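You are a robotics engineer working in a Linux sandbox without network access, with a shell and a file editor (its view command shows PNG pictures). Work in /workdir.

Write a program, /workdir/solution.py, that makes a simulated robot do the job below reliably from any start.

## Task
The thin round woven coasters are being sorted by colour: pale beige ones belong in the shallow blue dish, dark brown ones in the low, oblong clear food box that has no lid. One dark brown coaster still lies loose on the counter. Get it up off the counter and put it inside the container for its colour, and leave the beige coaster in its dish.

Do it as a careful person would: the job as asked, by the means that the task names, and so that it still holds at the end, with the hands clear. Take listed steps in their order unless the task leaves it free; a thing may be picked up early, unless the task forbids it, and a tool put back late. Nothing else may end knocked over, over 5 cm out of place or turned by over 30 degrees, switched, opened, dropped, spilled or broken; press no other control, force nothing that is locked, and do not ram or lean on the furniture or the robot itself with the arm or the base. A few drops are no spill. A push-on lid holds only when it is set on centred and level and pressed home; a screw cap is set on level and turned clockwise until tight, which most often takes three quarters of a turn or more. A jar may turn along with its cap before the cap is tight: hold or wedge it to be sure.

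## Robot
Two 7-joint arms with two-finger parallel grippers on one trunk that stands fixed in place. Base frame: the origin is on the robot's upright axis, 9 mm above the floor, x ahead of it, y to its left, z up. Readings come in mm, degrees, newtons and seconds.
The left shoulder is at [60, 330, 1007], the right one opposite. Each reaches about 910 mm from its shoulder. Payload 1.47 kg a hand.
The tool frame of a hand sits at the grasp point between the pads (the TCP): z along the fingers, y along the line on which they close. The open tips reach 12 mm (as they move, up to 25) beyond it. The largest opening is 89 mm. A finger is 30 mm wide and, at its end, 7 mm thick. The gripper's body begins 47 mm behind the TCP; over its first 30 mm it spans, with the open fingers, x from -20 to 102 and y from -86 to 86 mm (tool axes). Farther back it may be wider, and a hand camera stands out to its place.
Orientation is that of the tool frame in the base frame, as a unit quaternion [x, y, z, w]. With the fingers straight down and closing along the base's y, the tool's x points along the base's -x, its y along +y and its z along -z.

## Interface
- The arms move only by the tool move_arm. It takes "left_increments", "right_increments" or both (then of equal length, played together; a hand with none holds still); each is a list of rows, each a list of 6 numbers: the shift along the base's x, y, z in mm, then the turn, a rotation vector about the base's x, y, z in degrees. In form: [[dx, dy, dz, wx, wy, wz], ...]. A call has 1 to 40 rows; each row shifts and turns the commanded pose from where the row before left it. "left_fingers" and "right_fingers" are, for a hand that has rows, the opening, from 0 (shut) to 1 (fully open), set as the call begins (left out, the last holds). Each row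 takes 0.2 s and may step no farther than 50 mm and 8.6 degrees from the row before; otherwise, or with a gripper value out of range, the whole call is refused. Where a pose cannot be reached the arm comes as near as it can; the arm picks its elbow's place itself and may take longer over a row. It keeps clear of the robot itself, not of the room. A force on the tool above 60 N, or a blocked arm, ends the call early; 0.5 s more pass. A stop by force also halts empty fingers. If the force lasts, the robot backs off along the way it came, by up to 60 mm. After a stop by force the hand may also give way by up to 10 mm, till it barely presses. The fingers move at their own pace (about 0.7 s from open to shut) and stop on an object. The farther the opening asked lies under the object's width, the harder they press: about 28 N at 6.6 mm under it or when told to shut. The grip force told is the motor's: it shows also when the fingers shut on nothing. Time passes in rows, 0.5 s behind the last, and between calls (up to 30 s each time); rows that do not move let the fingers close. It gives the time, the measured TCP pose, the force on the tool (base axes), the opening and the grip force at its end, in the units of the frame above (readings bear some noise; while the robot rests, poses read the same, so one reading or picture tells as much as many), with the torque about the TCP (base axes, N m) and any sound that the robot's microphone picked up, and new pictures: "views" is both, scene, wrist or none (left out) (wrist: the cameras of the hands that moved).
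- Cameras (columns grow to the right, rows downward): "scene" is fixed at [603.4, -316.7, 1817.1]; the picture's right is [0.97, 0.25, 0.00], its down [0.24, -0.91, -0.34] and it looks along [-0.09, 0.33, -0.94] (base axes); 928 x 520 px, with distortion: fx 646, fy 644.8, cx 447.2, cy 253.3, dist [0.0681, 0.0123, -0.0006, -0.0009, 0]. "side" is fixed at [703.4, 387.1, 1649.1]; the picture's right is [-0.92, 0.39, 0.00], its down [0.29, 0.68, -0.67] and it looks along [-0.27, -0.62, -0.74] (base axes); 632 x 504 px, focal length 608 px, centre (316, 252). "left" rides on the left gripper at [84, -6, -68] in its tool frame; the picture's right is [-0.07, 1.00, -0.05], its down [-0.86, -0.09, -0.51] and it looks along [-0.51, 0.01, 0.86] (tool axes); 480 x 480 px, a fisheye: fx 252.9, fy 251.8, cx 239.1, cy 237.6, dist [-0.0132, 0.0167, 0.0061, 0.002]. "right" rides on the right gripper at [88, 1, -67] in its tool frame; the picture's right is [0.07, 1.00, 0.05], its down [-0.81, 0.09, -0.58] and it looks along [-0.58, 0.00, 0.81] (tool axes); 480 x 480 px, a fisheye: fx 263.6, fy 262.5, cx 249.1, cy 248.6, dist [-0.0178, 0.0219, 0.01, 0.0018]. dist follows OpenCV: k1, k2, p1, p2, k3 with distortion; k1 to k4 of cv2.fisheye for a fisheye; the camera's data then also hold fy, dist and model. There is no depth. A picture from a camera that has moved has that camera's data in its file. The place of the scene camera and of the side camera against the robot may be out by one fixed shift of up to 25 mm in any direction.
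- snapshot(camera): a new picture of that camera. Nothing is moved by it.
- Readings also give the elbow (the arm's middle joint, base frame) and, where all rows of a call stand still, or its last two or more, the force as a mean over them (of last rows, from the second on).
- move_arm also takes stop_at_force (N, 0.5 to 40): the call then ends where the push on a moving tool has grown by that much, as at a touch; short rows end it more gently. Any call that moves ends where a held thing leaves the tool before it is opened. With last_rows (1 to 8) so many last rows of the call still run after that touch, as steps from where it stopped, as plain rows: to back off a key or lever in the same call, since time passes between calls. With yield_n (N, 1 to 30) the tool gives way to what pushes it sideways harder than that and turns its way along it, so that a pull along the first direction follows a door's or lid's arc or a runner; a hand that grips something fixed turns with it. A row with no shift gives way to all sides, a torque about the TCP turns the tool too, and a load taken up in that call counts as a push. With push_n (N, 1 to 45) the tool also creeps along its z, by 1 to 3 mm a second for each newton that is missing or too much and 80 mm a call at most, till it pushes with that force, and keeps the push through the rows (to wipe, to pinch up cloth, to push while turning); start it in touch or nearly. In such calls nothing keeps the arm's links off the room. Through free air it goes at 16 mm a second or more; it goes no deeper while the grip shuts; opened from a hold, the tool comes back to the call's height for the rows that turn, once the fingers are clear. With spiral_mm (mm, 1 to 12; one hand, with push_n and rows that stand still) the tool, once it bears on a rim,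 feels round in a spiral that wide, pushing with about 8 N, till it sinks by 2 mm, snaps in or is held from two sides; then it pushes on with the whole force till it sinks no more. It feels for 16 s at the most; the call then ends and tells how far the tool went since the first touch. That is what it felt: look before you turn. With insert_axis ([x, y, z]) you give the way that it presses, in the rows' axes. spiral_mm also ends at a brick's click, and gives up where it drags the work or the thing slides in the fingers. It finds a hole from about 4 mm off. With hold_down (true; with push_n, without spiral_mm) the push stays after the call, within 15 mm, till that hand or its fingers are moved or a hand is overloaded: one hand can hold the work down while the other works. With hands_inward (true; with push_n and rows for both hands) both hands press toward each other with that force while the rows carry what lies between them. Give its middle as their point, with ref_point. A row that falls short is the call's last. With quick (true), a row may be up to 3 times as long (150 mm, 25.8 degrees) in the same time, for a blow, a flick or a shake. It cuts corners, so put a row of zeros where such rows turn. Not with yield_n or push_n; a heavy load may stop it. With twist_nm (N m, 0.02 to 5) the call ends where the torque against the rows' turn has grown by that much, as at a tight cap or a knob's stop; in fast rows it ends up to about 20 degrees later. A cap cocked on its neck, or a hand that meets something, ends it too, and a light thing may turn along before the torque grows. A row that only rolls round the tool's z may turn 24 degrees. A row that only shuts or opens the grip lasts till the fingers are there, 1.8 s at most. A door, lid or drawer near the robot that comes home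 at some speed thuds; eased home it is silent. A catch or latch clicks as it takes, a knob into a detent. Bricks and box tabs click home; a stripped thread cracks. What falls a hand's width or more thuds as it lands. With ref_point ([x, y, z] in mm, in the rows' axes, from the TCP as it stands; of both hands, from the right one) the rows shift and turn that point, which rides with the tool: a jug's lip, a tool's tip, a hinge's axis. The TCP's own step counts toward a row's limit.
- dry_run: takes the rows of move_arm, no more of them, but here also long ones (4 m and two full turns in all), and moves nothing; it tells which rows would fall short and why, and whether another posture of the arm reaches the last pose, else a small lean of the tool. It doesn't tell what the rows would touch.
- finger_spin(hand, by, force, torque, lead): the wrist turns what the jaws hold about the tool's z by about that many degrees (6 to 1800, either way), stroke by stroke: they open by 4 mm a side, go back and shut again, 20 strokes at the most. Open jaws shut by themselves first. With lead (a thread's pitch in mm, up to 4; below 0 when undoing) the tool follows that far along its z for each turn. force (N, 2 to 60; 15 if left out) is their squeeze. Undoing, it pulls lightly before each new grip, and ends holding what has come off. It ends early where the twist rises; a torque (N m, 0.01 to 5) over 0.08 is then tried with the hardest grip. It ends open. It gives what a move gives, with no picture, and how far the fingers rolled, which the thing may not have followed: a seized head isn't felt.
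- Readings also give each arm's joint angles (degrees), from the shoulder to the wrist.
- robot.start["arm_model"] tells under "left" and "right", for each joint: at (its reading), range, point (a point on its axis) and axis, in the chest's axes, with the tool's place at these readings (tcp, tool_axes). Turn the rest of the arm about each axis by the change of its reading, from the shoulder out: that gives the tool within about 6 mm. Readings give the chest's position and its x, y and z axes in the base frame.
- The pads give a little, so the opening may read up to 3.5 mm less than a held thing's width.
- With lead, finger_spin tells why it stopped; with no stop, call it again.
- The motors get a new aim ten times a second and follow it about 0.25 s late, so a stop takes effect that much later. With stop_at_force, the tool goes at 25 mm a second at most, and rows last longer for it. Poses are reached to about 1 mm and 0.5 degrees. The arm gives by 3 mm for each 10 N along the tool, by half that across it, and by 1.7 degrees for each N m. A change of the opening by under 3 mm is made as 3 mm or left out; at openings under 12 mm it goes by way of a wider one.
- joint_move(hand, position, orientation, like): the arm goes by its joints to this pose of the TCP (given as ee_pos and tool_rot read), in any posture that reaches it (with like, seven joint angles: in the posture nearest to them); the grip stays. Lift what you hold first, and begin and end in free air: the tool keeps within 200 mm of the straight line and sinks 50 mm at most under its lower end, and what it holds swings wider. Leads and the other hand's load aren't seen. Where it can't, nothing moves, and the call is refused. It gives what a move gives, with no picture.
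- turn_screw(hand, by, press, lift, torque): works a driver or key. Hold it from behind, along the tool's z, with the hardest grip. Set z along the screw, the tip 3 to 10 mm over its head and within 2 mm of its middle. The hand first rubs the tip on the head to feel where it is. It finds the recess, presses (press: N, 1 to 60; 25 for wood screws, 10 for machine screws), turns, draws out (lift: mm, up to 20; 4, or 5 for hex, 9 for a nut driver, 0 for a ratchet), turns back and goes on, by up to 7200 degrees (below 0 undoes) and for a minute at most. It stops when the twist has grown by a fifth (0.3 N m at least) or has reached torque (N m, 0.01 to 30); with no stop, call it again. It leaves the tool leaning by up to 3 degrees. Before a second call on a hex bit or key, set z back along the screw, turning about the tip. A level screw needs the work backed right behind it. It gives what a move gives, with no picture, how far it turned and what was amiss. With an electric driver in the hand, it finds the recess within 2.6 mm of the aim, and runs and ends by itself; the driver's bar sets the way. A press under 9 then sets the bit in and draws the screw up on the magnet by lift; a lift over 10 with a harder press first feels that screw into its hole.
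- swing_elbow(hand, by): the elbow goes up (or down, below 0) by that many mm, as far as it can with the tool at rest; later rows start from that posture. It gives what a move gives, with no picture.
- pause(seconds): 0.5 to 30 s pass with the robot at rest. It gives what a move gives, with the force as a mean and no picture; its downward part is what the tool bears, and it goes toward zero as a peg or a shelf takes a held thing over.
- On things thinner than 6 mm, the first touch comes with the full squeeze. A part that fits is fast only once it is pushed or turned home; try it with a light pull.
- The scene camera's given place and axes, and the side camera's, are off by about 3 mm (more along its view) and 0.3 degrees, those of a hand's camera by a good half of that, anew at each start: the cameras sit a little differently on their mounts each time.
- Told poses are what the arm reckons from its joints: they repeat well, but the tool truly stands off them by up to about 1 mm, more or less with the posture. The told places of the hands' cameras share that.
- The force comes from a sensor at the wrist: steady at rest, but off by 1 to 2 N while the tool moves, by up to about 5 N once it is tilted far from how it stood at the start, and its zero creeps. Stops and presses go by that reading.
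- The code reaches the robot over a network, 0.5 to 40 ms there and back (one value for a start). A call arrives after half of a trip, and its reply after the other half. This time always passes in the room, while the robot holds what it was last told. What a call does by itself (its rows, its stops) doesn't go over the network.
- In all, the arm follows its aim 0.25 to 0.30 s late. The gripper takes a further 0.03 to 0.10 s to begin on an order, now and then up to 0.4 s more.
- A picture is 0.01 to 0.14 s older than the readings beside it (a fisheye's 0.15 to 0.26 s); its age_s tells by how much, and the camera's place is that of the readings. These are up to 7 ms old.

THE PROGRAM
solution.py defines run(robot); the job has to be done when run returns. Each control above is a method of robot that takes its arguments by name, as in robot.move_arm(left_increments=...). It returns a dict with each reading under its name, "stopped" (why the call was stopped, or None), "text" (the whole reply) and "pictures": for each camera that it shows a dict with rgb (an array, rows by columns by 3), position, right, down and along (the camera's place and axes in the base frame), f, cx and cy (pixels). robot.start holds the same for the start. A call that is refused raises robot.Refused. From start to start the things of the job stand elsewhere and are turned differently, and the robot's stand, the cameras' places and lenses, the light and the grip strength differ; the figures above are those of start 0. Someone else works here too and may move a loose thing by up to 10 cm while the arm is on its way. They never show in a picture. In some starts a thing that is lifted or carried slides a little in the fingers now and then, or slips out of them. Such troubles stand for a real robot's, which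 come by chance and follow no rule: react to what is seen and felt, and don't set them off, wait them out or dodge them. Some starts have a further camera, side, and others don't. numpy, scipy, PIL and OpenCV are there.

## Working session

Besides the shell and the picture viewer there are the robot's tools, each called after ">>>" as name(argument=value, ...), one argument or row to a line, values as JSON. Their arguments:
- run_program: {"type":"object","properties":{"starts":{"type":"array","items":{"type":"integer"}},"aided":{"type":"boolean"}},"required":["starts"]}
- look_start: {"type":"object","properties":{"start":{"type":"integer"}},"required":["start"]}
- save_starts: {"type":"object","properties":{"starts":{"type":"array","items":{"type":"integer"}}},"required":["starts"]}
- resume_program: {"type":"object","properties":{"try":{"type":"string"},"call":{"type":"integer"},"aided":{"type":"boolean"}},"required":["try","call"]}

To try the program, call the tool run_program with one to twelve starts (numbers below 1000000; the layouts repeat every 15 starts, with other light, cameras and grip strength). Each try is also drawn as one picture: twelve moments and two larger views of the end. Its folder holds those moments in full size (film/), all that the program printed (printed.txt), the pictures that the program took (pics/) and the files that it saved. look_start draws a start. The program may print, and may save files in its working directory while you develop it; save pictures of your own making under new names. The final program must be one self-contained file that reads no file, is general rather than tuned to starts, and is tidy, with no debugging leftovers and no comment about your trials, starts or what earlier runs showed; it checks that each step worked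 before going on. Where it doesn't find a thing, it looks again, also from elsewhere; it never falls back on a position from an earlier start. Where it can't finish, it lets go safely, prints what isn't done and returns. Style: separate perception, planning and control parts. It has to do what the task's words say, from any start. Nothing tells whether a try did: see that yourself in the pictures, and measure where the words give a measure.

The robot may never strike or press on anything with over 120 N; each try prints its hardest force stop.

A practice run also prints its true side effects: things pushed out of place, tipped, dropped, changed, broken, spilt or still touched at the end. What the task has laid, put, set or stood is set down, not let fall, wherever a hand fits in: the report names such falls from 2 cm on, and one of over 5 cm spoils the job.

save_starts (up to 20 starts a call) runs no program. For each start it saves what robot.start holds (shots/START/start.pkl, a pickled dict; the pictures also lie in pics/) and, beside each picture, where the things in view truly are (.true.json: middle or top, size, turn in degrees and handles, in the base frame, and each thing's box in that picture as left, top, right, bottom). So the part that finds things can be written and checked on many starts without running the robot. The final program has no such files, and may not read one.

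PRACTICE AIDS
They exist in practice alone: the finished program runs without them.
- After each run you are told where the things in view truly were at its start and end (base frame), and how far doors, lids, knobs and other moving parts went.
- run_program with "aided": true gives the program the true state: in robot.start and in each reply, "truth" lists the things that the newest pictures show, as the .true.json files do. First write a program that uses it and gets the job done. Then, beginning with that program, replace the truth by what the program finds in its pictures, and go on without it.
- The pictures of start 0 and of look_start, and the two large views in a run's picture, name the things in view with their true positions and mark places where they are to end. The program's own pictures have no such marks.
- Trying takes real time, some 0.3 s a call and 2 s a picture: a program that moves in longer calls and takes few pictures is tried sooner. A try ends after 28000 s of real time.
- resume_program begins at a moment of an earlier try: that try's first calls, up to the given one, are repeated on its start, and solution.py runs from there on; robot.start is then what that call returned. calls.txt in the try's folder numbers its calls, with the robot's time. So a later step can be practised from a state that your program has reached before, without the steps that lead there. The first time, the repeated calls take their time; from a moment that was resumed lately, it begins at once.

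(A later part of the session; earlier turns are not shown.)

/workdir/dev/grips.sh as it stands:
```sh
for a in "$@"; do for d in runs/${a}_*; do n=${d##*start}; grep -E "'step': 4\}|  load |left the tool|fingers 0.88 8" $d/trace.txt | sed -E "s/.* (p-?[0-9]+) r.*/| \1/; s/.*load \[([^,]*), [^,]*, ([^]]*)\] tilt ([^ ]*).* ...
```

```bash
cd /workdir && python3 dev/sum.py 038; sh dev/grips.sh 038; for n in 120 146; do grep -A22 "pick  -> True" runs/038_start$n/trace.txt | tail -22 | cut -c1-200; done
```

```text
038_start120 L0 r survey pick UNSURE STOP: the held thing left the tool; the comma place! put_back  end[-9.  9.  3.] |  in the food box, but it slipped and fell in.
038_start122 L2 r survey pick! put_back pick track! UNSURE place free  coaster[682.0, 147.0]->[645.0, 61.0] end[ 0. -1.  3.] | 
038_start125 L5 l survey pick! put_back pick STOP: the held thing left the tool; the comma place! put_back  coaster[607.0, 144.0]->[675.0, 186.0] end[30. -1.  3.] |  in the food box, but it slipped and fell in.
038_start132 L12 l survey pick place free  end[-2.  0.  3.] | 
038_start133 L13 l survey pick! put_back pick place free  coaster[604.0, 152.0]->[698.0, 137.0] end[-3.  2.  3.] | 
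038_start134 L14 r survey pick track! UNSURE STOP: the held thing left the tool; the comma place! put_back pick track! UNSURE place free  coaster[641.0, 94.0]->[694.0, -17.0] BOX[ 0. -1.] end[7. 7. 3.] | 
038_start136 L1 l survey pick track! place free  end[4. 1. 3.] | 
038_start138 L3 l survey pick! put_back pick STOP: the held thing left the tool; the comma place! put_back pick place free  coaster[597.0, 258.0]->[677.0, 271.0] coaster[677.0, 271.0]->[661.0, 114.0] end[-3.  1.  3.] | 
038_start139 L4 r survey pick track! UNSURE place free  end[-1.  0.  3.] | 
038_start141 L6 l survey pick! put_back pick place free  coaster[653.0, 214.0]->[746.0, 196.0] end[ 4. -8.  3.] | 
038_start144 L9 l survey pick place free  end[-2.  0.  3.] | 
038_start146 L11 l survey pick STOP: the held thing left the tool; the comma place! put_back pick place free  coaster[679.0, 104.0]->[690.0, 79.0] end[ 8. -5.  3.] | 
L0 038_start120 | p30 88.5 23.4 x-10.99 z7.88 t30.0 x-10.99 z7.88 t30.0 SLIP 
L1 038_start136 | p5 88.8 21.2 x-14.26 z6.62 t5.0 x-14.5 z4.98 t5.0 
L2 038_start122 | p20 88.5 19.5 x-9.91 z7.77 t20.0 x-9.02 z8.45 t20.0 
L3 038_start138 | p10 88.4 26.5 x-11.47 z6.9 t10.0 SLIP | p10 88.4 26.7 x-11.35 z7.67 t10.0 x-10.52 z8.53 t5.0 
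L4 038_start139 | p35 88.3 17.1 x-9.68 z8.95 t35.0 x-9.3 z8.75 t35.0 
L5 038_start125 | p15 87.8 25.8 x-11.24 z7.7 t15.0 SLIP 
L6 038_start141 | p20 88.3 26.0 x-9.87 z8.18 t20.0 x-9.66 z7.95 t20.0 
L9 038_start144 | p30 88.3 20.4 x-9.81 z8.23 t30.0 x-9.81 z8.06 t30.0 
L11 038_start146 | p30 88.4 23.4 x-10.16 z8.18 t30.0 SLIP | p5 88.4 26.0 x-11.01 z6.43 t5.0 x-13.77 z10.08 t5.0 
L12 038_start132 | p5 88.8 26.6 x-12.52 z6.86 t5.0 x-12.47 z6.81 t5.0 
L13 038_start133 | p25 88.3 26.3 x-11.8 z7.52 t25.0 x-11.85 z8.19 t25.0 
L14 038_start134 | p25 88.4 23.4 x-10.31 z8.29 t25.0 SLIP | p25 88.4 25.6 x-10.14 z8.45 t25.0 x-11.73 z12.83 t25.0 
       true coaster [760.0, -27.0, 914.0] tilt 0
       true box [571.0, -172.0, 915.0] 126.0
       true coaster [811.0, 209.0, 925.0] tilt 0
  38.3 track_coaster  -> ([758.94, -24.78, 917.24], [-0.0, -0.0, 1.0]) [0.08s]
       load [-10.99, 0.0, 7.88] tilt 30.0 camera [-1.03, 1.87, 1.76]
  38.3 box_unmoved  -> False [0.00s]
  41.1 move (Pose[759.3 -27.1 994.9] y46 p30 r-0){'step': 18} -> True [0.00s]
  42.9 move (Pose[ 664.   -98.8 1006.6] y36 p15 r-0) -> True [0.00s]
  44.1 move (Pose[ 568.6 -170.5 1006.6] y36 p15 r-0){'step': 45} -> True [0.00s]
       true coaster [562.0, -163.0, 924.0] tilt 7
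       true box [571.0, -172.0, 915.0] 126.0
       true coaster [811.0, 209.0, 925.0] tilt 0
  44.1 track_coaster  -> None [0.01s]
       load [-10.99, 0.0, 7.88] tilt 30.0 camera [-1.03, 1.87, 1.76]
  44.1 track_box  -> Box[ 570.3 -170.2  911.2] 126.0 [0.01s]
       STOP stopped in row 1 (right hand): the held thing left the tool; the commanded pose is now the measured one [([578.3, -163.2, 1021.4], [0.2, 0.0, 0.3], [-0.01, 0.04, 0.0])]
  44.9 move (Pose[ 568.7 -171.5 1006. ] y36 p15 r0, Pose[ 568.7 -171.5  928.6] y36 p15 r-0){'stop_at_force': 4} -> False [0.00s]
  44.9 place  -> False [0.23s]
       fingers 1.0 88.9 0.1
  46.4 put_back  -> None [0.00s]
  47.8 move (Pose[ 488.  -195.3 1004.3] y17 p15 r0) -> True [0.00s]
       true coaster [562.0, -163.0, 918.0] tilt 0
       true coaster [689.0, 78.0, 931.0] tilt 0
       true box [711.0, -35.0, 932.0] -180.0
  65.2 track_coaster  -> ([688.9, 79.59, 933.98], [-0.0, -0.01, 1.0]) [0.10s]
       load [-11.01, 0.0, 6.43] tilt 5.0 camera [-0.46, -0.92, 0.45]
       true coaster [689.0, 78.0, 931.0] tilt 0
       true box [711.0, -35.0, 932.0] -180.0
  65.2 track_box  -> Box[717.6 -28.6 923.4] 0.6 [0.01s]
  65.2 box_unmoved  -> True [0.02s]
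  67.7 move (Pose[ 689.1   76.1 1018.3] y86 p3 r-9){'step': 18} -> True [0.00s]
  73.9 move (Pose[ 689.1   76.1 1028.4] y-90 p30 r4) -> True [0.01s]
  75.6 move (Pose[ 718.7  -34.6 1031.1] y-90 p33 r9, Pose[ 718.7  -34.6 1026.1] y-90 p33 r9, Pose[718.7 -34.6 970.6] y-90 p31 r5){'step': 45} -> True [0.00s]
       true coaster [718.0, -37.0, 971.0] tilt 27
       true box [711.0, -35.0, 932.0] -180.0
  75.6 track_coaster  -> ([717.84, -35.18, 972.2], [-0.09, 0.43, 0.9]) [0.09s]
       load [-13.77, -0.0, 10.08] tilt 5.0 camera [-0.46, -1.09, 0.45]
  75.6 track_box  -> Box[711.1 -35.4 927.5] 0.3 [0.01s]
  77.4 move (Pose[717.7 -34.  969.9] y-90 p30 r5, Pose[717.7 -34.  954.9] y-90 p30 r4){'stop_at_force': 4} -> True [0.00s]
  77.4 place  -> True [0.34s]
       fingers 1.0 88.9 0.1
  79.5 move (Pose[717.1 -35.  963.9] y-90 p30 r4) -> True [0.00s]
       fingers 0.88 78.1 0.0
       fingers 1.0 88.9 0.1
```

```bash
cd /workdir && wc -l dev/main.py && sed -n 1,420p dev/main.py
```

```text
1151 dev/main.py
"""Put the loose dark brown coaster into the clear food box.

The coaster is about as wide as the open jaws, and not quite round. The fingertips are set on the
counter beside it, slid over it where it is narrowest, and closed on its edge. The hand then lowers
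it into the box with the jaws along the box's length. A coaster that lies too far off or too close
to something else for that is first pushed along the counter to a better place.

Lengths are in mm and angles in degrees, in the base frame unless said otherwise.
"""
import time
from contextlib import suppress
from dataclasses import dataclass, replace
from functools import cached_property
from itertools import product

import cv2
import numpy as np
from scipy.optimize import least_squares
from scipy.spatial.transform import Rotation

UP = np.array([0.0, 0.0, 1.0])
LEVEL = 1 - UP

COASTER_RADIUS, COASTER_THICK = 45.0, 6.0
EDGE_RADIUS, EDGE_CORNERS = 44.0, 20       # the coaster's outline as it shows in pictures
RING_RADIUS, RING_CORNERS = 31.8, 24       # the pale ring on its front; its back is plain
NARROW_EVERY = 22.5                        # the angle between the headings at which it fits in the jaws
BOX_HALF = np.array([80.0, 55.0])          # outside half length and half width
BOX_HEIGHT, BOX_WALL, BOX_FLOOR, BOX_CORNER = 65.0, 3.0, 4.0, 16.0
DISH_HEIGHT, DISH_OVERHANG = 30.0, 12.0    # the rim's height, and how far it juts out past the foot

WORK_AREA = (480.0, 1120.0, -500.0, 600.0)  # x from, x to, y from, y to
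WORK_HEIGHTS = np.arange(860.0, 1001.0, 35.0)


def heading(angle):
    """Level unit vector(s) at this angle from the base's x."""
    a = np.radians(angle)
    return np.stack([np.cos(a), np.sin(a), np.zeros_like(a)], -1)


def wrapped(angle, period=360.0):
    return (angle + period / 2) % period - period / 2


def apart(a, b):
    """Distance between two points as seen from above."""
    return np.linalg.norm((a - b)[..., :2], axis=-1)


def best(scored):
    """Of pairs of a score and an option, the option that scores highest; None if there is none."""
    return max(scored, key=lambda pair: pair[0], default=(0, None))[1]


# ------------------------------------------------------------------------------------------
# Perception
# ------------------------------------------------------------------------------------------

@dataclass(frozen=True, eq=False)
class Box:
    """The food box: the middle of its underside, and the heading of its length."""
    centre: np.ndarray
    yaw: float

    @cached_property
    def axes(self):
        return np.column_stack([heading(self.yaw), heading(self.yaw + 90), UP])

    def outside_by(self, points):
        """How far points lie outside the wall as seen from above; below 0 inside."""
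        q = np.abs(((points - self.centre) @ self.axes)[..., :2]) - BOX_HALF + BOX_CORNER
        return np.linalg.norm(np.maximum(q, 0), axis=-1) + np.minimum(q.max(-1), 0) - BOX_CORNER

    def distance(self, points, hollow=False):
        """Distance of points from the box as a block, or from its wall alone."""
        aside = self.outside_by(points)
        if hollow:
            aside = np.maximum(aside, -BOX_WALL - aside)
        above = points[..., 2] - self.centre[2] - BOX_HEIGHT
        return np.hypot(np.maximum(aside, 0), np.maximum(above, 0))

    def holds(self, coaster):
        return self.outside_by(coaster) < -20 and coaster[2] < self.centre[2] + BOX_HEIGHT - 15


class View:
    """A picture with its camera model."""

    def __init__(self, picture, correction=0.0):
        self.origin = np.array(picture["position"], float) + correction
        u, _, vt = np.linalg.svd(np.array([picture[k] for k in ("right", "down", "along")], float))
        self.axes = u @ vt
        self.focal = np.array([picture["f"], picture.get("fy", picture["f"])], float)
        self.middle = np.array([picture["cx"], picture["cy"]], float)
        self.fisheye = picture.get("model") == "fisheye"
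        self.dist = np.r_[np.array(picture.get("dist", []), float), np.zeros(5)][:5]
        rgb = np.asarray(picture["rgb"], np.float32) + 8.0
        self.light = np.log(rgb[..., :2].mean(-1))
        self.blueness = np.log(rgb[..., 2] / rgb[..., 0])
        self.redness = np.log(rgb[..., 0] / rgb[..., 1])

    def project(self, points):
        q = (points - self.origin) @ self.axes.T
        k = self.dist
        if self.fisheye:
            r = np.hypot(q[..., 0], q[..., 1]) + 1e-9
            t = np.arctan2(r, q[..., 2])
            xy = q[..., :2] * (t * np.polyval(np.r_[k[3::-1], 1.0], t * t) / r)[..., None]
            seen = t < 1.0
        else:
            x, y = (q[..., i] / np.maximum(q[..., 2], 1.0) for i in (0, 1))
            r2 = x * x + y * y
            gain = 1 + r2 * (k[0] + r2 * (k[1] + r2 * k[4]))
            xy = np.stack([x * gain + 2 * k[2] * x * y + k[3] * (r2 + 2 * x * x),
                           y * gain + k[2] * (r2 + 2 * y * y) + 2 * k[3] * x * y], -1)
            seen = r2 < 2.0
        pixels = xy * self.focal + self.middle
        pixels[~seen] = -10.0
        return pixels.astype(np.float32)

    def sample(self, image, points):
        """The image at a two-dimensional array of points; NaN where they are out of view."""
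        return cv2.remap(image, self.project(points), None, cv2.INTER_LINEAR,
                         borderMode=cv2.BORDER_CONSTANT, borderValue=np.nan)

    def onto_plane(self, points, anchor, normal):
        """Points moved along their lines of sight onto a plane."""
        rays = points - self.origin
        return self.origin + rays * ((anchor - self.origin) @ normal / (rays @ normal))[..., None]

    def pixel_size(self, point):
        return np.linalg.norm(point - self.origin) / self.focal[0]


def area_around(point, half):
    return (point[0] - half, point[0] + half, point[1] - half, point[1] + half)


def plane_grid(area, z, step):
    x, y = np.meshgrid(np.arange(area[0], area[1], step), np.arange(area[2], area[3], step))
    return np.stack([x, y, np.full_like(x, z)], -1)


def disc_spokes(normal, count):
    """Unit vectors all round a normal."""
    first = np.cross([0.0, 1.0, 0.0], normal)
    first /= np.linalg.norm(first)
    turn = np.linspace(0, 2 * np.pi, count, endpoint=False)
    return np.outer(np.cos(turn), first) + np.outer(np.sin(turn), np.cross(normal, first))


def crest(response):
    """For each row: the place of its highest hump, as a fractional index, and its height."""
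    response = np.nan_to_num(response, nan=-1.0)
    index, height = np.arange(response.shape[1]), response.max(1)
    near = np.abs(index - response.argmax(1)[:, None]) <= 8
    weight = np.maximum(response - 0.5 * height[:, None], 0) * near + 1e-9
    return weight @ index / weight.sum(1), height


def trace_coaster(view, centre, normal, spokes, ringed, span):
    """Follow the coaster's ring or its dark outline within this span of where it is expected.

    Gives for each spoke the radius seen (NaN if none), and the step from the upper face to its level.
    """
    radius, gap, thick = (RING_RADIUS, 16, 0.0) if ringed else (EDGE_RADIUS, 5, COASTER_THICK)
    steps = -thick * np.outer(spokes @ (view.origin - centre) > radius, normal)   # the near, lower edge
    radii = radius + 0.25 * np.arange(-4 * span - gap, 4 * span + gap + 1)
    lines = (centre + steps)[:, None] + spokes[:, None] * radii[:, None]
    profile = cv2.GaussianBlur(view.sample(np.exp(view.light), lines), (13, 1), 3.0)
    inner, outer = profile[:, :-2 * gap], profile[:, 2 * gap:]
    if ringed:
        place, height = crest(profile[:, gap:-gap] / np.maximum(inner, outer) - 1)
    else:
        place, height = crest((outer - inner) / outer[:, -1:] * (inner[:, :1] < 0.7 * outer[:, -1:]))
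    return np.where(height > 0.08, radii[gap] + 0.25 * place, np.nan), steps


def fit_coaster(view, centre, normal, ringed):
    """Fit the coaster near a guess, by its ring or by its dark outline.

    Gives the middle of its upper face, and the share of the circle that fits.
    """
    spokes = disc_spokes(normal, 72)
    radius = RING_RADIUS if ringed else EDGE_RADIUS
    for span in (7.0, 3.0, 2.5):
        radii, steps = trace_coaster(view, centre, normal, spokes, ringed, span)
        seen = np.isfinite(radii)
        if seen.sum() < 24:
            return centre, 0.0
        marks = (centre + steps + spokes * radii[:, None])[seen]

        def misfit(middle):
            anchors = middle + steps[seen]
            return np.linalg.norm(view.onto_plane(marks, anchors, normal) - anchors, axis=1) - radius

        fit = least_squares(misfit, centre, loss="cauchy", f_scale=0.5, max_nfev=30)
        centre = fit.x
    return centre, np.sum(np.abs(fit.fun) < max(0.6, 0.5 * view.pixel_size(centre))) / len(spokes)


def narrow_heading(view, face):
    """A heading along which the level coaster is narrowest, from the corners of its outline and ring."""
    angles = np.arange(0.0, 360.0, 1.5)
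    phases = []
    for ringed, corners in ((False, EDGE_CORNERS), (True, RING_CORNERS)):
        radii, _ = trace_coaster(view, face, UP, heading(angles), ringed, 3.0)
        half_side = len(angles) // (2 * corners)
        bulge = np.clip(radii - (np.roll(radii, half_side) + np.roll(radii, -half_side)) / 2, -0.6, 0.6)
        phases.append(np.angle(np.nansum(bulge * np.exp(1j * corners * np.radians(angles))), deg=True))
    return (2 * phases[0] - phases[1] + 180) / 360 * NARROW_EVERY


def coaster_candidates(view, z, area, ringed, step=2.0):
    """Scored places on a level plane that look like a dark disc, with a pale ring or without."""
    r = np.hypot(*np.meshgrid(*[np.arange(-52, 52.1, step)] * 2))
    disc = r < 52
    template = 0.6 * (r > COASTER_RADIUS) + ringed * np.exp(-0.5 * ((r - RING_RADIUS) / 2.5) ** 2)
    template = ((template - template[disc].mean()) * disc).astype(np.float32)
    window = (disc / disc.sum()).astype(np.float32)
    grid = plane_grid(area, z, step)
    image = np.nan_to_num(view.sample(view.light, grid) - np.median(view.light))
    image = cv2.GaussianBlur(image, (0, 0), 0.8)
    variance = cv2.filter2D(image * image, -1, window) - cv2.filter2D(image, -1, window) ** 2
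    score = cv2.filter2D(image, -1, template) / np.sqrt(
        (np.maximum(variance, 0) + 0.005) * disc.sum() * (template ** 2).sum())
    peaks = (score == cv2.dilate(score, np.ones((15, 15)))) & (score > (0.35 if ringed else 0.6))
    return list(zip(score[peaks], grid[peaks]))


def find_coaster(views, heights, area):
    """The middle of the dark coaster's upper face, or None."""
    for ringed, view in product((True, False), views):
        candidates = [c for z in heights for c in coaster_candidates(view, z, area, ringed)]
        for _, guess in sorted(candidates, key=lambda c: -c[0])[:5]:
            centre, share = fit_coaster(view, guess, UP, ringed)
            if share > 0.6:
                return centre
    return None


def track_coaster(view, centre, normals):
    """The coaster's face and whichever of these normals fits best near a guess, or None."""
    for ringed in (True, False):
        fits = [(*fit_coaster(view, centre, normal, ringed), normal) for normal in normals]
        found = best((share, (face, normal)) for face, share, normal in fits if share > 0.5)
        if found:
            return found
    return None


def box_silhouette(box, eye):
    """Points and outward normals on the box's outline as seen from the eye.

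    A wall seen from outside ends at its foot, one seen from inside at its rim.
    """
    points, normals = [], []
    for axis, sign in product((0, 1), (1, -1)):
        normal = sign * box.axes[:, axis]
        middle = box.centre + BOX_HALF[axis] * normal
        if (eye - middle) @ normal < 0:
            middle = middle + BOX_HEIGHT * UP
        along = np.linspace(-1, 1, 24) * (BOX_HALF[1 - axis] - BOX_CORNER)
        points.append(middle + np.outer(along, box.axes[:, 1 - axis]))
        normals.append(np.tile(normal, (len(along), 1)))
    return np.array(points), np.array(normals)


def wall_marks(view, box, span):
    """Where the clear plastic's blue tint ends near each point of the box's outline.

    Gives the points, by wall, and which of them were seen clear of anything dark or vivid.
    """
    points, normals = box_silhouette(box, view.origin)
    gap = int(max(4, 3 * view.pixel_size(box.centre)))
    offsets = 0.5 * np.arange(-2 * span - gap, 2 * span + gap + 1)
    lines = points.reshape(-1, 1, 3) + normals.reshape(-1, 1, 3) * offsets[:, None]
    blueness, light = (view.sample(cv2.GaussianBlur(image, (0, 0), 1.0), lines)
                       for image in (view.blueness, view.light))
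    place, height = crest(blueness[:, :-2 * gap] - blueness[:, 2 * gap:])
    seen = (height > 0.035) & (height < 0.3) & (light.min(1) > np.percentile(np.nan_to_num(light), 70) - 0.7)
    return points + normals * (offsets[gap] + 0.5 * place).reshape(4, -1, 1), seen.reshape(4, -1)


def fit_box(view, box, height_weight=0.15):
    """Fit the box's outline near a guess: the box, and the share of the outline that fits."""
    for span in (8.0, 5.0, 3.0):
        marks, seen = wall_marks(view, box, span)
        if seen.sum() < 24:
            return box, 0.0
        rays = marks[seen] - view.origin

        def misfit(change):
            points = marks[seen] + rays * change[2] / rays[:, 2:]
            return Box(box.centre + change[:3], box.yaw + change[3]).outside_by(points)

        fit = least_squares(lambda change: np.r_[misfit(change), height_weight * change[2]],
                            np.zeros(4), loss="cauchy", f_scale=1.0, max_nfev=30)
        box = Box(box.centre + fit.x[:3], box.yaw + fit.x[3])
    return box, np.sum(np.abs(fit.fun[:-1]) < max(1.5, view.pixel_size(box.centre))) / seen.size


def box_candidates(view, z, area, step=2.5):
    """Places and headings, best first, where four edges enclose a paler, bluer patch."""
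    middle = np.array([np.mean(area[:2]), np.mean(area[2:])])
    half = np.hypot(area[1] - area[0], area[3] - area[2]) / 2 + 100
    grid = plane_grid(area_around(middle, half), z, step)
    vivid = np.abs(view.blueness - np.median(view.blueness)) > 0.5
    blueness = np.where(vivid, np.nan, view.blueness).astype(np.float32)
    levels = [cv2.GaussianBlur(view.sample(blueness, grid + h * UP), (0, 0), 1.0)
              for h in (0, BOX_HEIGHT)]
    size = len(grid)
    along = np.arange(size) * step - half
    found = []
    for yaw in range(0, 180, 6):
        turn = cv2.getRotationMatrix2D((half / step, half / step), yaw, 1.0)
        turned = [cv2.warpAffine(level, turn, (size, size), borderValue=np.nan) for level in levels]
        eye = turn[:, :2] @ (view.origin[:2] - middle)
        walls = []
        for axis in (0, 1):
            length = int(2 * (BOX_HALF[1 - axis] - BOX_CORNER) / step)
            drops = [np.roll(level, 2, 1 - axis) - np.roll(level, -2, 1 - axis) for level in turned]
            foot, rim = (cv2.blur(np.nan_to_num(np.clip(drop, -0.1, 0.1)),
                                  (length, 1) if axis else (1, length)) for drop in drops)
            for sign in (1, -1):
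                from_outside = np.expand_dims(sign * (eye[axis] - along) > 0, axis)
                walls.append(np.roll(sign * np.where(from_outside, foot, rim),
                                     -sign * round(BOX_HALF[axis] / step), 1 - axis))
        places = np.stack(np.meshgrid(along, along), -1) @ turn[:, :2] + middle
        within = np.all((places > area[::2]) & (places < area[1::2]), axis=-1)
        score = (np.mean(walls, 0) + np.min(walls, 0)) * within
        peak = np.unravel_index(score.argmax(), score.shape)
        found.append((score[peak], Box(np.r_[places[peak], z], float(yaw))))
    return [box for _, box in sorted(found, key=lambda f: -f[0])]


def find_box(view, z, area, *expected, slack=30.0):
    """The share of its outline that fits and the box standing within slack of height z, or (0, None)."""
    fits = [fit_box(view, guess) for guess in (*expected, *box_candidates(view, z, area)[:5])]
    return max(((share, box) for box, share in fits if share > 0.5 and abs(box.centre[2] - z) < slack),
               key=lambda fit: fit[0], default=(0.0, None))


def track_box(view, box, walls=1):
    """The box, which the hand may half hide, if more than so many walls are where expected; else None."""
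    seen, share = fit_box(view, box, height_weight=20.0)
    return seen if 4 * share > walls + 0.12 and apart(seen.centre, box.centre) < 8 else None


def agreed_box(sightings):
    """Of what find_box gave for several views, the box that they support most, or None."""
    found = [(share, box) for share, box in sightings if box]
    return best((share + sum(vote for vote, other in found if apart(other.centre, box.centre) < 45), box)
                for share, box in found)


class Clutter:
    """What else stands on the counter, as maps of the distance to it."""
    STEP = 4.0

    def __init__(self, views, box, coaster):
        self.counter = box.centre[2]
        grid = plane_grid(WORK_AREA, self.counter, self.STEP)
        coaster = box.centre if coaster is None else coaster
        nearby = np.minimum(apart(grid, coaster), apart(grid, box.centre)) < 220
        bare, red, blue = (np.zeros(grid.shape[:2], bool) for _ in range(3))
        for view in views:
            light, blueness, redness = (self.against_counter(view, image, grid, nearby)
                                        for image in (view.light, view.blueness, view.redness))
            bare |= (light > -0.6) & (np.abs(redness) < 0.1) & (blueness > -0.2) & (blueness < 0.06)
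            red |= redness > 0.18
            blue |= self.against_counter(view, view.blueness, grid + 0.9 * DISH_HEIGHT * UP, nearby) > 0.5
        on_counter = np.cumsum(bare, axis=1) * self.STEP > 100
        _, blobs, sizes, _ = cv2.connectedComponentsWithStats(blue.astype(np.uint8))
        to_dish = self.distance_map(blue & (sizes[blobs, cv2.CC_STAT_AREA] * self.STEP ** 2 > 2000), 3)
        unknown = (on_counter & ~bare & (to_dish > 50) & (apart(grid, coaster) > COASTER_RADIUS + 25)
                   & (box.outside_by(grid) > 35))
        self.maps = {"dish": to_dish, "tall": self.distance_map(unknown & red, 7),
                     "doubtful": self.distance_map(unknown, 9)}

    @staticmethod
    def against_counter(view, image, grid, nearby):
        """A colour channel on the grid, less its usual value on the nearby counter."""
        values = view.sample(cv2.GaussianBlur(image, (0, 0), 1.5), grid)
        usual = values[nearby & np.isfinite(values)]
        return values - (np.median(usual) if len(usual) else np.nan)

    def distance_map(self, mask, least):
        mask = cv2.morphologyEx(mask.astype(np.uint8), cv2.MORPH_OPEN, np.ones((least, least)))
        return np.minimum(cv2.distanceTransform(1 - mask, cv2.DIST_L2, 5), 1000) * self.STEP

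    def distance(self, kind, points):
        cells = np.rint((points[..., :2] - WORK_AREA[::2]) / self.STEP).astype(int)
        cells = np.clip(cells, 0, np.array(self.maps[kind].shape[::-1]) - 1)
        aside = self.maps[kind][cells[..., 1], cells[..., 0]]
        height = points[..., 2] - self.counter
        if kind == "dish":
            return np.hypot(aside, np.maximum(height - DISH_HEIGHT - 5, 0))
        return aside - 0.12 * height           # a tall container may widen towards its top


# ------------------------------------------------------------------------------------------
# Planning
# ------------------------------------------------------------------------------------------

SHOULDERS = {"left": np.array([60.0, 330.0, 1007.0]), "right": np.array([60.0, -330.0, 1007.0])}
UPPER_ARM, FOREARM, FOREARM_KINK, WRIST_OFFSET, TOOL_LENGTH = 298.0, 351.0, 12.7, 76.0, 247.0
SEAT = np.array([-15.0, 0.0, 12.0])        # tool frame: between the corners that take the coaster
OPEN, PINCH, SHUT = 1.0, 0.88, 0.0         # finger openings
SHUT_GROWTH = 13.0                         # how much farther the tips reach when they are shut

HOVER = BOX_HEIGHT + 18.0                  # the lowest point over the counter while travelling
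LEAD_IN, GRIP_DEPTH = 32.0, 3.5            # the seat's stroke before and past the coaster's middle
SKIM = 1.0                                 # the tips slide this high, then bear down as far to pinch
MOUTH_DEPTH = 22.0                         # the tips have ample play down to this far under the box's rim
PUSH_RUN_UP, PUSH_LENGTH = 16.0, 65.0      # the shut tips' stroke before and past the coaster's edge
PITCHES = np.arange(0.0, 46.0, 5.0)
PUSH_PITCHES = (15.0, 25.0, 35.0, 45.0, 50.0, 55.0)
```

```bash
cd /workdir && sed -n 420,800p dev/main.py
```

```text
LEAST_REACH = 10.0                         # stretch that the arm keeps in reserve
LEAST_ROOM, LEAST_PLAY = 6.0, 3.0          # clearance on the counter, and inside the box
MOST_FALL = 30.0                           # of the coaster's middle, when it is let go at a slant
MOST_TWIST = 130.0                         # of the hand against the arm's heading

# Leaning tips have less hold on a thin edge: pitches, and what they take off a plan's score.
LEAN_COST = ((0, 15, 35, 55), (1, 0, 1.5, 14))
# Taken across its corners, the coaster doesn't go fully between the jaws.
WIDE_COST = 15.0


def block(x, y, z, step):
    """Points that fill a block with these ranges."""
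    ticks = [np.linspace(low, high, int(np.ceil((high - low) / step)) + 1) for low, high in (x, y, z)]
    return np.stack(np.meshgrid(*ticks), -1).reshape(-1, 3)


def finger_backs(tip, heights, half_spans):
    """Points on the outside of both fingers, from half their span at heights over the tips."""
    return np.array([[x, side * np.interp(height, heights, half_spans), tip - height]
                     for x, side, height in product((-15.5, 0, 15.5), (1, -1), np.arange(0, 90, 2.0))])


OPEN_FINGERS = finger_backs(SEAT[2], (0, 21, 41, 51, 61, 70), (52, 59, 59, 69, 77, 86))
SHUT_FINGERS = finger_backs(SEAT[2] + SHUT_GROWTH, (0, 35, 70), (10, 20, 55))
BODY = np.vstack([block((-20, 20), (-55, 55), (-77, -47), 10),       # palm
                  block((64, 104), (-24, 24), (-110, -47), 10),      # camera
                  block((-45, 45), (-55, 55), (-250, -90), 30)])     # wrist


@dataclass(frozen=True, eq=False)
class Pose:
    """A hand's pose. Its camera points along yaw, and its fingers lean that way by pitch."""
    seat: np.ndarray
    yaw: float
    pitch: float
    roll: float = 0.0

    DOWNWARD = np.diag([1.0, -1.0, -1.0])

    @classmethod
    def of_tool(cls, tcp, rotation, near_yaw):
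        yaw, roll, pitch = Rotation.from_matrix(rotation @ cls.DOWNWARD).as_euler("ZXY", degrees=True)
        return cls(tcp + rotation @ SEAT, near_yaw + wrapped(yaw - near_yaw), -pitch, roll)

    @cached_property
    def rotation(self):
        turn = Rotation.from_euler("ZXY", [self.yaw, self.roll, -self.pitch], degrees=True)
        return turn.as_matrix() @ self.DOWNWARD

    @property
    def tcp(self):
        return self.seat - self.rotation @ SEAT

    def to_base(self, points):
        return self.tcp + points @ self.rotation.T

    def to_tool(self, points):
        return (points - self.tcp) @ self.rotation

    def shifted(self, shift):
        return replace(self, seat=self.seat + shift)

    def at_height(self, z):
        return replace(self, seat=np.r_[self.seat[:2], z])

    def towards(self, other, share):
        return Pose(*(a + share * (b - a) for a, b in zip(
            (self.seat, self.yaw, self.pitch, self.roll), (other.seat, other.yaw, other.pitch, other.roll))))

    def steps_to(self, other, step):
        """Evenly spaced poses up to the other one, no more than this step and 8 degrees apart."""
        turn = abs(other.yaw - self.yaw) + abs(other.pitch - self.pitch) + abs(other.roll - self.roll)
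        count = int(max(np.linalg.norm(other.seat - self.seat) / step, turn / 8)) + 1
        return [self.towards(other, done / count) for done in range(1, count + 1)]

    def angle_to(self, other):
        return np.degrees(Rotation.from_matrix(other.rotation @ self.rotation.T).magnitude())


def bearing(hand, point):
    """Heading of a point from that hand's shoulder."""
    x, y, _ = point - SHOULDERS[hand]
    return np.degrees(np.arctan2(y, x))


def shoulder_to_wrist(hand, pose):
    axis = pose.rotation[:, 2]
    flange = pose.tcp - TOOL_LENGTH * axis - SHOULDERS[hand]
    aside = flange - (flange @ axis) * axis
    return flange - WRIST_OFFSET * aside / np.linalg.norm(aside)


def spare_reach(hand, pose):
    """How much farther the arm could stretch at this pose."""
    return UPPER_ARM + FOREARM - np.linalg.norm(shoulder_to_wrist(hand, pose))


def wrist_bend(hand, pose):
    """How far the hand bends down from the forearm, with the elbow up; the wrist may flip below 0."""
    wrist = shoulder_to_wrist(hand, pose)
    span, axis = np.linalg.norm(wrist), pose.rotation[:, 2]
    at_wrist = np.arccos(np.clip((FOREARM ** 2 + span ** 2 - UPPER_ARM ** 2) / (2 * FOREARM * span), -1, 1))
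    hand_slope = np.arctan2(-axis[2], axis[:2] @ wrist[:2] / np.linalg.norm(wrist[:2]))
    return np.degrees(hand_slope - at_wrist + np.arcsin(wrist[2] / span)) - FOREARM_KINK


def rest_pose(hand, swing=0.0):
    """In front of the shoulder and clear of the counter, with the camera overlooking it."""
    return Pose(SHOULDERS[hand] + 370 * heading(swing) + 200 * UP, swing, 55.0)


@dataclass(frozen=True, eq=False)
class Load:
    """The coaster as it sits in the fingers: its upper face's middle and normal in the tool frame."""
    face: np.ndarray
    normal: np.ndarray

    @classmethod
    def taken_at(cls, grasp):
        face = grasp.seat + GRIP_DEPTH * heading(grasp.yaw) + (COASTER_THICK - 0.5) * UP
        return cls(grasp.to_tool(face), UP @ grasp.rotation)

    @cached_property
    def front(self):
        """Points on the fingers and on both edges of the coaster."""
        edge = self.face + COASTER_RADIUS * disc_spokes(self.normal, 36)
        return np.vstack([OPEN_FINGERS, edge, edge - COASTER_THICK * self.normal])


@dataclass(frozen=True, eq=False)
class Planner:
    """Chooses poses and routes for one hand and one state of the counter."""
    hand: str
    box: Box
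    clutter: Clutter
    counter: float
    narrow: float                          # a heading along which the coaster is narrowest
    least_x: float                         # the counter is known to reach this near to the robot
    misses: tuple                          # poses from which earlier attempts came to nothing
    front: np.ndarray                      # tool frame: points on the fingers and on what they hold
    margin: float = LEAST_ROOM

    def shape(self, poses):
        points = np.vstack([self.front, BODY])
        return np.vstack([pose.to_base(points) for pose in poses])

    def room(self, poses):
        """The hand's least distance from the clutter seen, and from what may be there."""
        points = self.shape(poses)
        dish, tall, doubtful = (self.clutter.distance(kind, points).min()
                                for kind in ("dish", "tall", "doubtful"))
        return min(dish, tall), doubtful

    def above(self, pose):
        """The pose at travelling height over a low one, leaning outward if the arm needs that."""
        outward = heading(bearing(self.hand, pose.seat) - pose.yaw)
        for lean in (0, 3, 6, 9, 12):
            high = replace(pose, pitch=pose.pitch + lean * outward[0], roll=pose.roll + lean * outward[1])
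            high = high.shifted((self.counter + HOVER - high.to_base(self.front)[:, 2].min()) * UP)
            if spare_reach(self.hand, high) > LEAST_REACH + 5:
                break
        return high

    def lookout(self, point, yaw=None):
        """A pose with the camera over the point, or as near to that as the arm can go."""
        facing = bearing(self.hand, point)
        yaw = facing if yaw is None else yaw
        for back, pitch in product(np.arange(0.0, 300.0, 20.0), (15.0, 25.0, 35.0)):
            seat = point - (100 - pitch) * heading(yaw) - back * heading(facing)
            pose = self.above(Pose(seat, yaw, pitch)).shifted(10 * UP)
            if spare_reach(self.hand, pose) > LEAST_REACH and self.room([pose])[0] > self.margin:
                return pose
        return rest_pose(self.hand)

    def route(self, start, goal):
        """Waypoints to the goal, bowed towards the robot where tall things call for it."""
        enough = min(20, self.room([start, goal])[0] - 2)

        def room(path):
            poses = [a.towards(b, share) for a, b in zip([start] + path, path)
                     for share in np.linspace(0, 1, 9)]
            return min(enough, self.room(poses)[0])

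        middle = start.towards(goal, 0.5)
        return max([[goal]] + [[middle.shifted([-bow, 0, 0]), goal] for bow in (40, 80, 120)], key=room)

    def merit(self, poses):
        """How well the arm can work at these poses, coming from above; None if it can't."""
        first = poses[0]
        reach = min(spare_reach(self.hand, pose) for pose in poses)
        twist = abs(first.yaw - bearing(self.hand, first.seat))
        if reach < LEAST_REACH or twist > MOST_TWIST:
            return None
        bend = min(wrist_bend(self.hand, pose) for pose in poses)
        room, doubtful = self.room(poses + [self.above(first)])
        if bend < 0 or room < self.margin:
            return None
        tried = sum(apart(miss.seat, first.seat) < 25 and miss.angle_to(first) < 20 for miss in self.misses)
        ease = 0.1 * min(reach, 45) + 0.3 * min(bend, 20) - 0.03 * twist
        return min(room, 25) + 0.4 * min(doubtful, 20) + ease - 12 * tried

    def strokes(self, candidates):
        """Of strokes of poses low over the counter, those that keep clear of everything, scored."""
        for stroke in candidates:
            merit = self.merit(stroke)
            room = 0 if merit is None else self.box.distance(self.shape(stroke)).min()
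            if room >= self.margin:
                yield merit + min(room, 20) - np.interp(stroke[0].pitch, *LEAN_COST), stroke

    def grasps(self, coaster):
        """Scored poses at which the fingertips come down beside the coaster."""
        middle = np.r_[coaster[:2], self.counter]
        facing = bearing(self.hand, middle)
        yaws = facing + wrapped(self.narrow - facing, NARROW_EVERY) + NARROW_EVERY * np.arange(-6, 6.1, 0.5)
        strokes = ([Pose(middle + ahead * heading(yaw), yaw, pitch) for ahead in (LEAD_IN, -GRIP_DEPTH)]
                   for yaw, pitch in product(yaws, PITCHES))
        return [(score - WIDE_COST * (abs(wrapped(grasp.yaw - self.narrow, NARROW_EVERY)) > 1), grasp)
                for score, (grasp, _) in self.strokes(strokes)]

    def lowered(self, pose, load):
        """Scored poses, turned like this one, with hand and coaster centred low in the box.

        The score weighs the play to the walls against the gap to the floor.
        """
        pose = replace(pose, seat=self.box.centre)
        everything = pose.to_base(np.vstack([load.front, BODY]))
        local = (pose.to_base(load.front) - self.box.centre) @ self.box.axes
        for gap in np.arange(1.0, 20.0, 1.5):
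            lift = BOX_FLOOR + gap - local[:, 2].min()
            fall = pose.to_base(load.face)[2] + lift - self.box.centre[2] - BOX_FLOOR - COASTER_THICK
            inside = local[local[:, 2] + lift < BOX_HEIGHT + 2, :2]
            shift = self.box.axes @ np.r_[-(inside.min(0) + inside.max(0)) / 2, lift]
            play = self.box.distance(everything + shift, hollow=True).min()
            if play >= LEAST_PLAY and fall <= MOST_FALL:
                yield min(play, 6.5) - 0.4 * fall, pose.shifted(shift)

    def releases(self, load=None):
        """Scored poses at which to let go in the box; the coaster is level unless its seat is given."""
        facing = bearing(self.hand, self.box.centre)
        for side, pitch, roll in product((90, -90), PITCHES, (0.0, 4.0, 8.0, 14.0, 20.0, 26.0)):
            twist = wrapped(self.box.yaw + side - facing)
            pose = Pose(self.box.centre, facing + twist, pitch, -np.sign(twist) * roll)
            if spare_reach(self.hand, pose) < LEAST_REACH or abs(twist) > MOST_TWIST:
                continue
            fit, low = max(self.lowered(pose, load or Load.taken_at(pose)),
                           key=lambda pair: pair[0], default=(0, None))
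            merit = self.merit([low]) if low else None
            if merit is not None:
                yield merit + 3 * fit, low

    @cached_property
    def level_releases(self):
        return list(self.releases())

    def transfers(self, coaster):
        """Grasps, scored together with each release that can follow them."""
        grasps = self.grasps(coaster) if self.level_releases else []
        for (first, grasp), (second, release) in product(grasps, self.level_releases):
            tilt = abs(release.pitch - grasp.pitch)
            if tilt <= 20:
                yield first + second - 0.1 * tilt - 0.02 * abs(release.yaw - grasp.yaw), grasp

    def beside_box(self, start, release):
        """Where the coaster is last clear of the box on its way there, turned as far as the arm allows."""
        way = [release] + release.steps_to(start, 10)
        last = next((pose for pose in way if self.box.outside_by(pose.seat) > COASTER_RADIUS + 15), start)
        turned = (self.above(replace(pose, seat=last.seat)) for pose in way)
        return next((pose for pose in turned if self.merit([pose]) is not None), self.above(last))

    def way_in(self, release):
        """Poses over the release: at travelling height, a little lower, and inside the box's mouth."""
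        high = self.above(release)
        to_mouth = high.seat[2] - self.counter - BOX_HEIGHT + MOUTH_DEPTH
        return [high.towards(release, min(down / (high.seat[2] - release.seat[2]), 1))
                for down in (0, 5, to_mouth)]

    def pushes(self, coaster, way):
        """Scored pairs of poses between which the shut tips push the coaster this way by its edge."""
        edge = np.r_[coaster[:2], self.counter] - COASTER_RADIUS * heading(way)
        facing = bearing(self.hand, edge)
        tips = (Pose(edge, facing + wrapped(way + 180 + turn - facing), pitch)
                for turn, pitch in product(np.arange(-90.0, 91.0, 10.0), PUSH_PITCHES))
        strokes = ([tip.shifted(ahead * heading(way) - SHUT_GROWTH * tip.rotation[:, 2])
                    for ahead in np.linspace(-PUSH_RUN_UP, PUSH_LENGTH, 4)] for tip in tips)
        for score, (start, *_, end) in replace(self, front=SHUT_FINGERS, margin=2.0).strokes(strokes):
            yield score - 8 * heading(start.yaw) @ heading(way), (start, end)

    def gaps(self, places):
        """The room that a coaster would have round it at these places."""
        return np.min([self.box.outside_by(places), self.clutter.distance("tall", places),
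                       self.clutter.distance("dish", places) + DISH_OVERHANG], axis=0) - COASTER_RADIUS


def push_ways(planners, coaster):
    """Headings that are free to push the coaster along, best first for taking it where it ends up."""
    scored, least_x = [], planners[0].least_x
    for way in np.arange(0.0, 360.0, 10.0):
        path = coaster + np.outer(np.linspace(0, PUSH_LENGTH, 8), heading(way))
        gaps = planners[0].gaps(path)
        if gaps.min() >= min(gaps[0], 0) - 3 and path[-1, 0] >= least_x - 1:
            prospect = max((score for planner in planners for score, _ in planner.transfers(path[-1])),
                           default=-50)
            scored.append((prospect + 0.5 * min(gaps[-1], 40) - 0.3 * np.linalg.norm(path[-1, :2]), way))
    return [way for _, way in sorted(scored, reverse=True)]


# ------------------------------------------------------------------------------------------
# Control
# ------------------------------------------------------------------------------------------

class GiveUp(Exception):
    """The job can't be finished; the text tells why."""


class Arm:
    """One arm with its gripper and camera."""
    MOST_ROWS = 40
    CAMERA_LAG = 0.26                      # seconds

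    def __init__(self, robot, hand):
        self.robot, self.hand, self.reading = robot, hand, robot.start
        model = robot.start["arm_model"][hand]
        self.twist_sign = -np.sign(np.dot(model["axis"][6], model["tool_axes"][2]))
        self.easy_joints = np.multiply(self.read("joint angles"), [1, 1, 0, 1, 0, 1, 0])
        self.camera_correction = np.zeros(3)   # tool frame
        self.load = None

    def read(self, name):
        return self.reading[f"{self.hand}_{name}"]

    @property
    def pose(self):
        tcp = np.array(self.read("ee_pos"), float)
        near_yaw = bearing(self.hand, tcp) + 0.5 * self.twist_sign * self.read("joint angles")[6]
        return Pose.of_tool(tcp, Rotation.from_quat(self.read("tool_rot")).as_matrix(), near_yaw)

    @property
    def holding(self):
        return self.read("width") > 82 and self.read("finger_force") > 6

    @property
    def wrist_flipped(self):
        joints = self.read("joint angles")
        return abs(joints[4]) > 100 or joints[5] < 0

    @property
    def front(self):
        if self.load:
            return self.load.front
        return OPEN_FINGERS if self.read("width") > 45 else SHUT_FINGERS

    def play(self, rows, **options):
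        self.reading = self.robot.move_arm(
            **{f"{self.hand}_increments": np.asarray(rows, float).tolist()}, **options)

    def move(self, *path, step=30.0, **options):
        """Go straight from pose to pose, with these options of move_arm; tells if the hand got there."""
        poses = [self.pose]
        for goal in path:
            poses += poses[-1].steps_to(goal, step)
        rows = [np.r_[b.tcp - a.tcp, Rotation.from_matrix(b.rotation @ a.rotation.T).as_rotvec(degrees=True)]
                for a, b in zip(poses, poses[1:])]
        for first in range(0, len(rows), self.MOST_ROWS):
            self.play(rows[first:first + self.MOST_ROWS], **options)
            aim = poses[min(first + self.MOST_ROWS, len(rows))]
            if (self.reading["stopped"] or np.linalg.norm(self.pose.seat - aim.seat) > 4
                    or self.pose.angle_to(aim) > 3):
                return False
        return True

    def unwind(self):
        """Bring the joints back to an easy posture; the hand must be in free air."""
        pose = self.pose
        self.reading = self.robot.joint_move(
            hand=self.hand, position=pose.tcp.tolist(), like=self.easy_joints.tolist(),
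            orientation=Rotation.from_matrix(pose.rotation).as_quat().tolist())

    def touch_down(self, pose):
        """Come down onto a surface expected at this pose; tells if it was met within 12 mm of there."""
```

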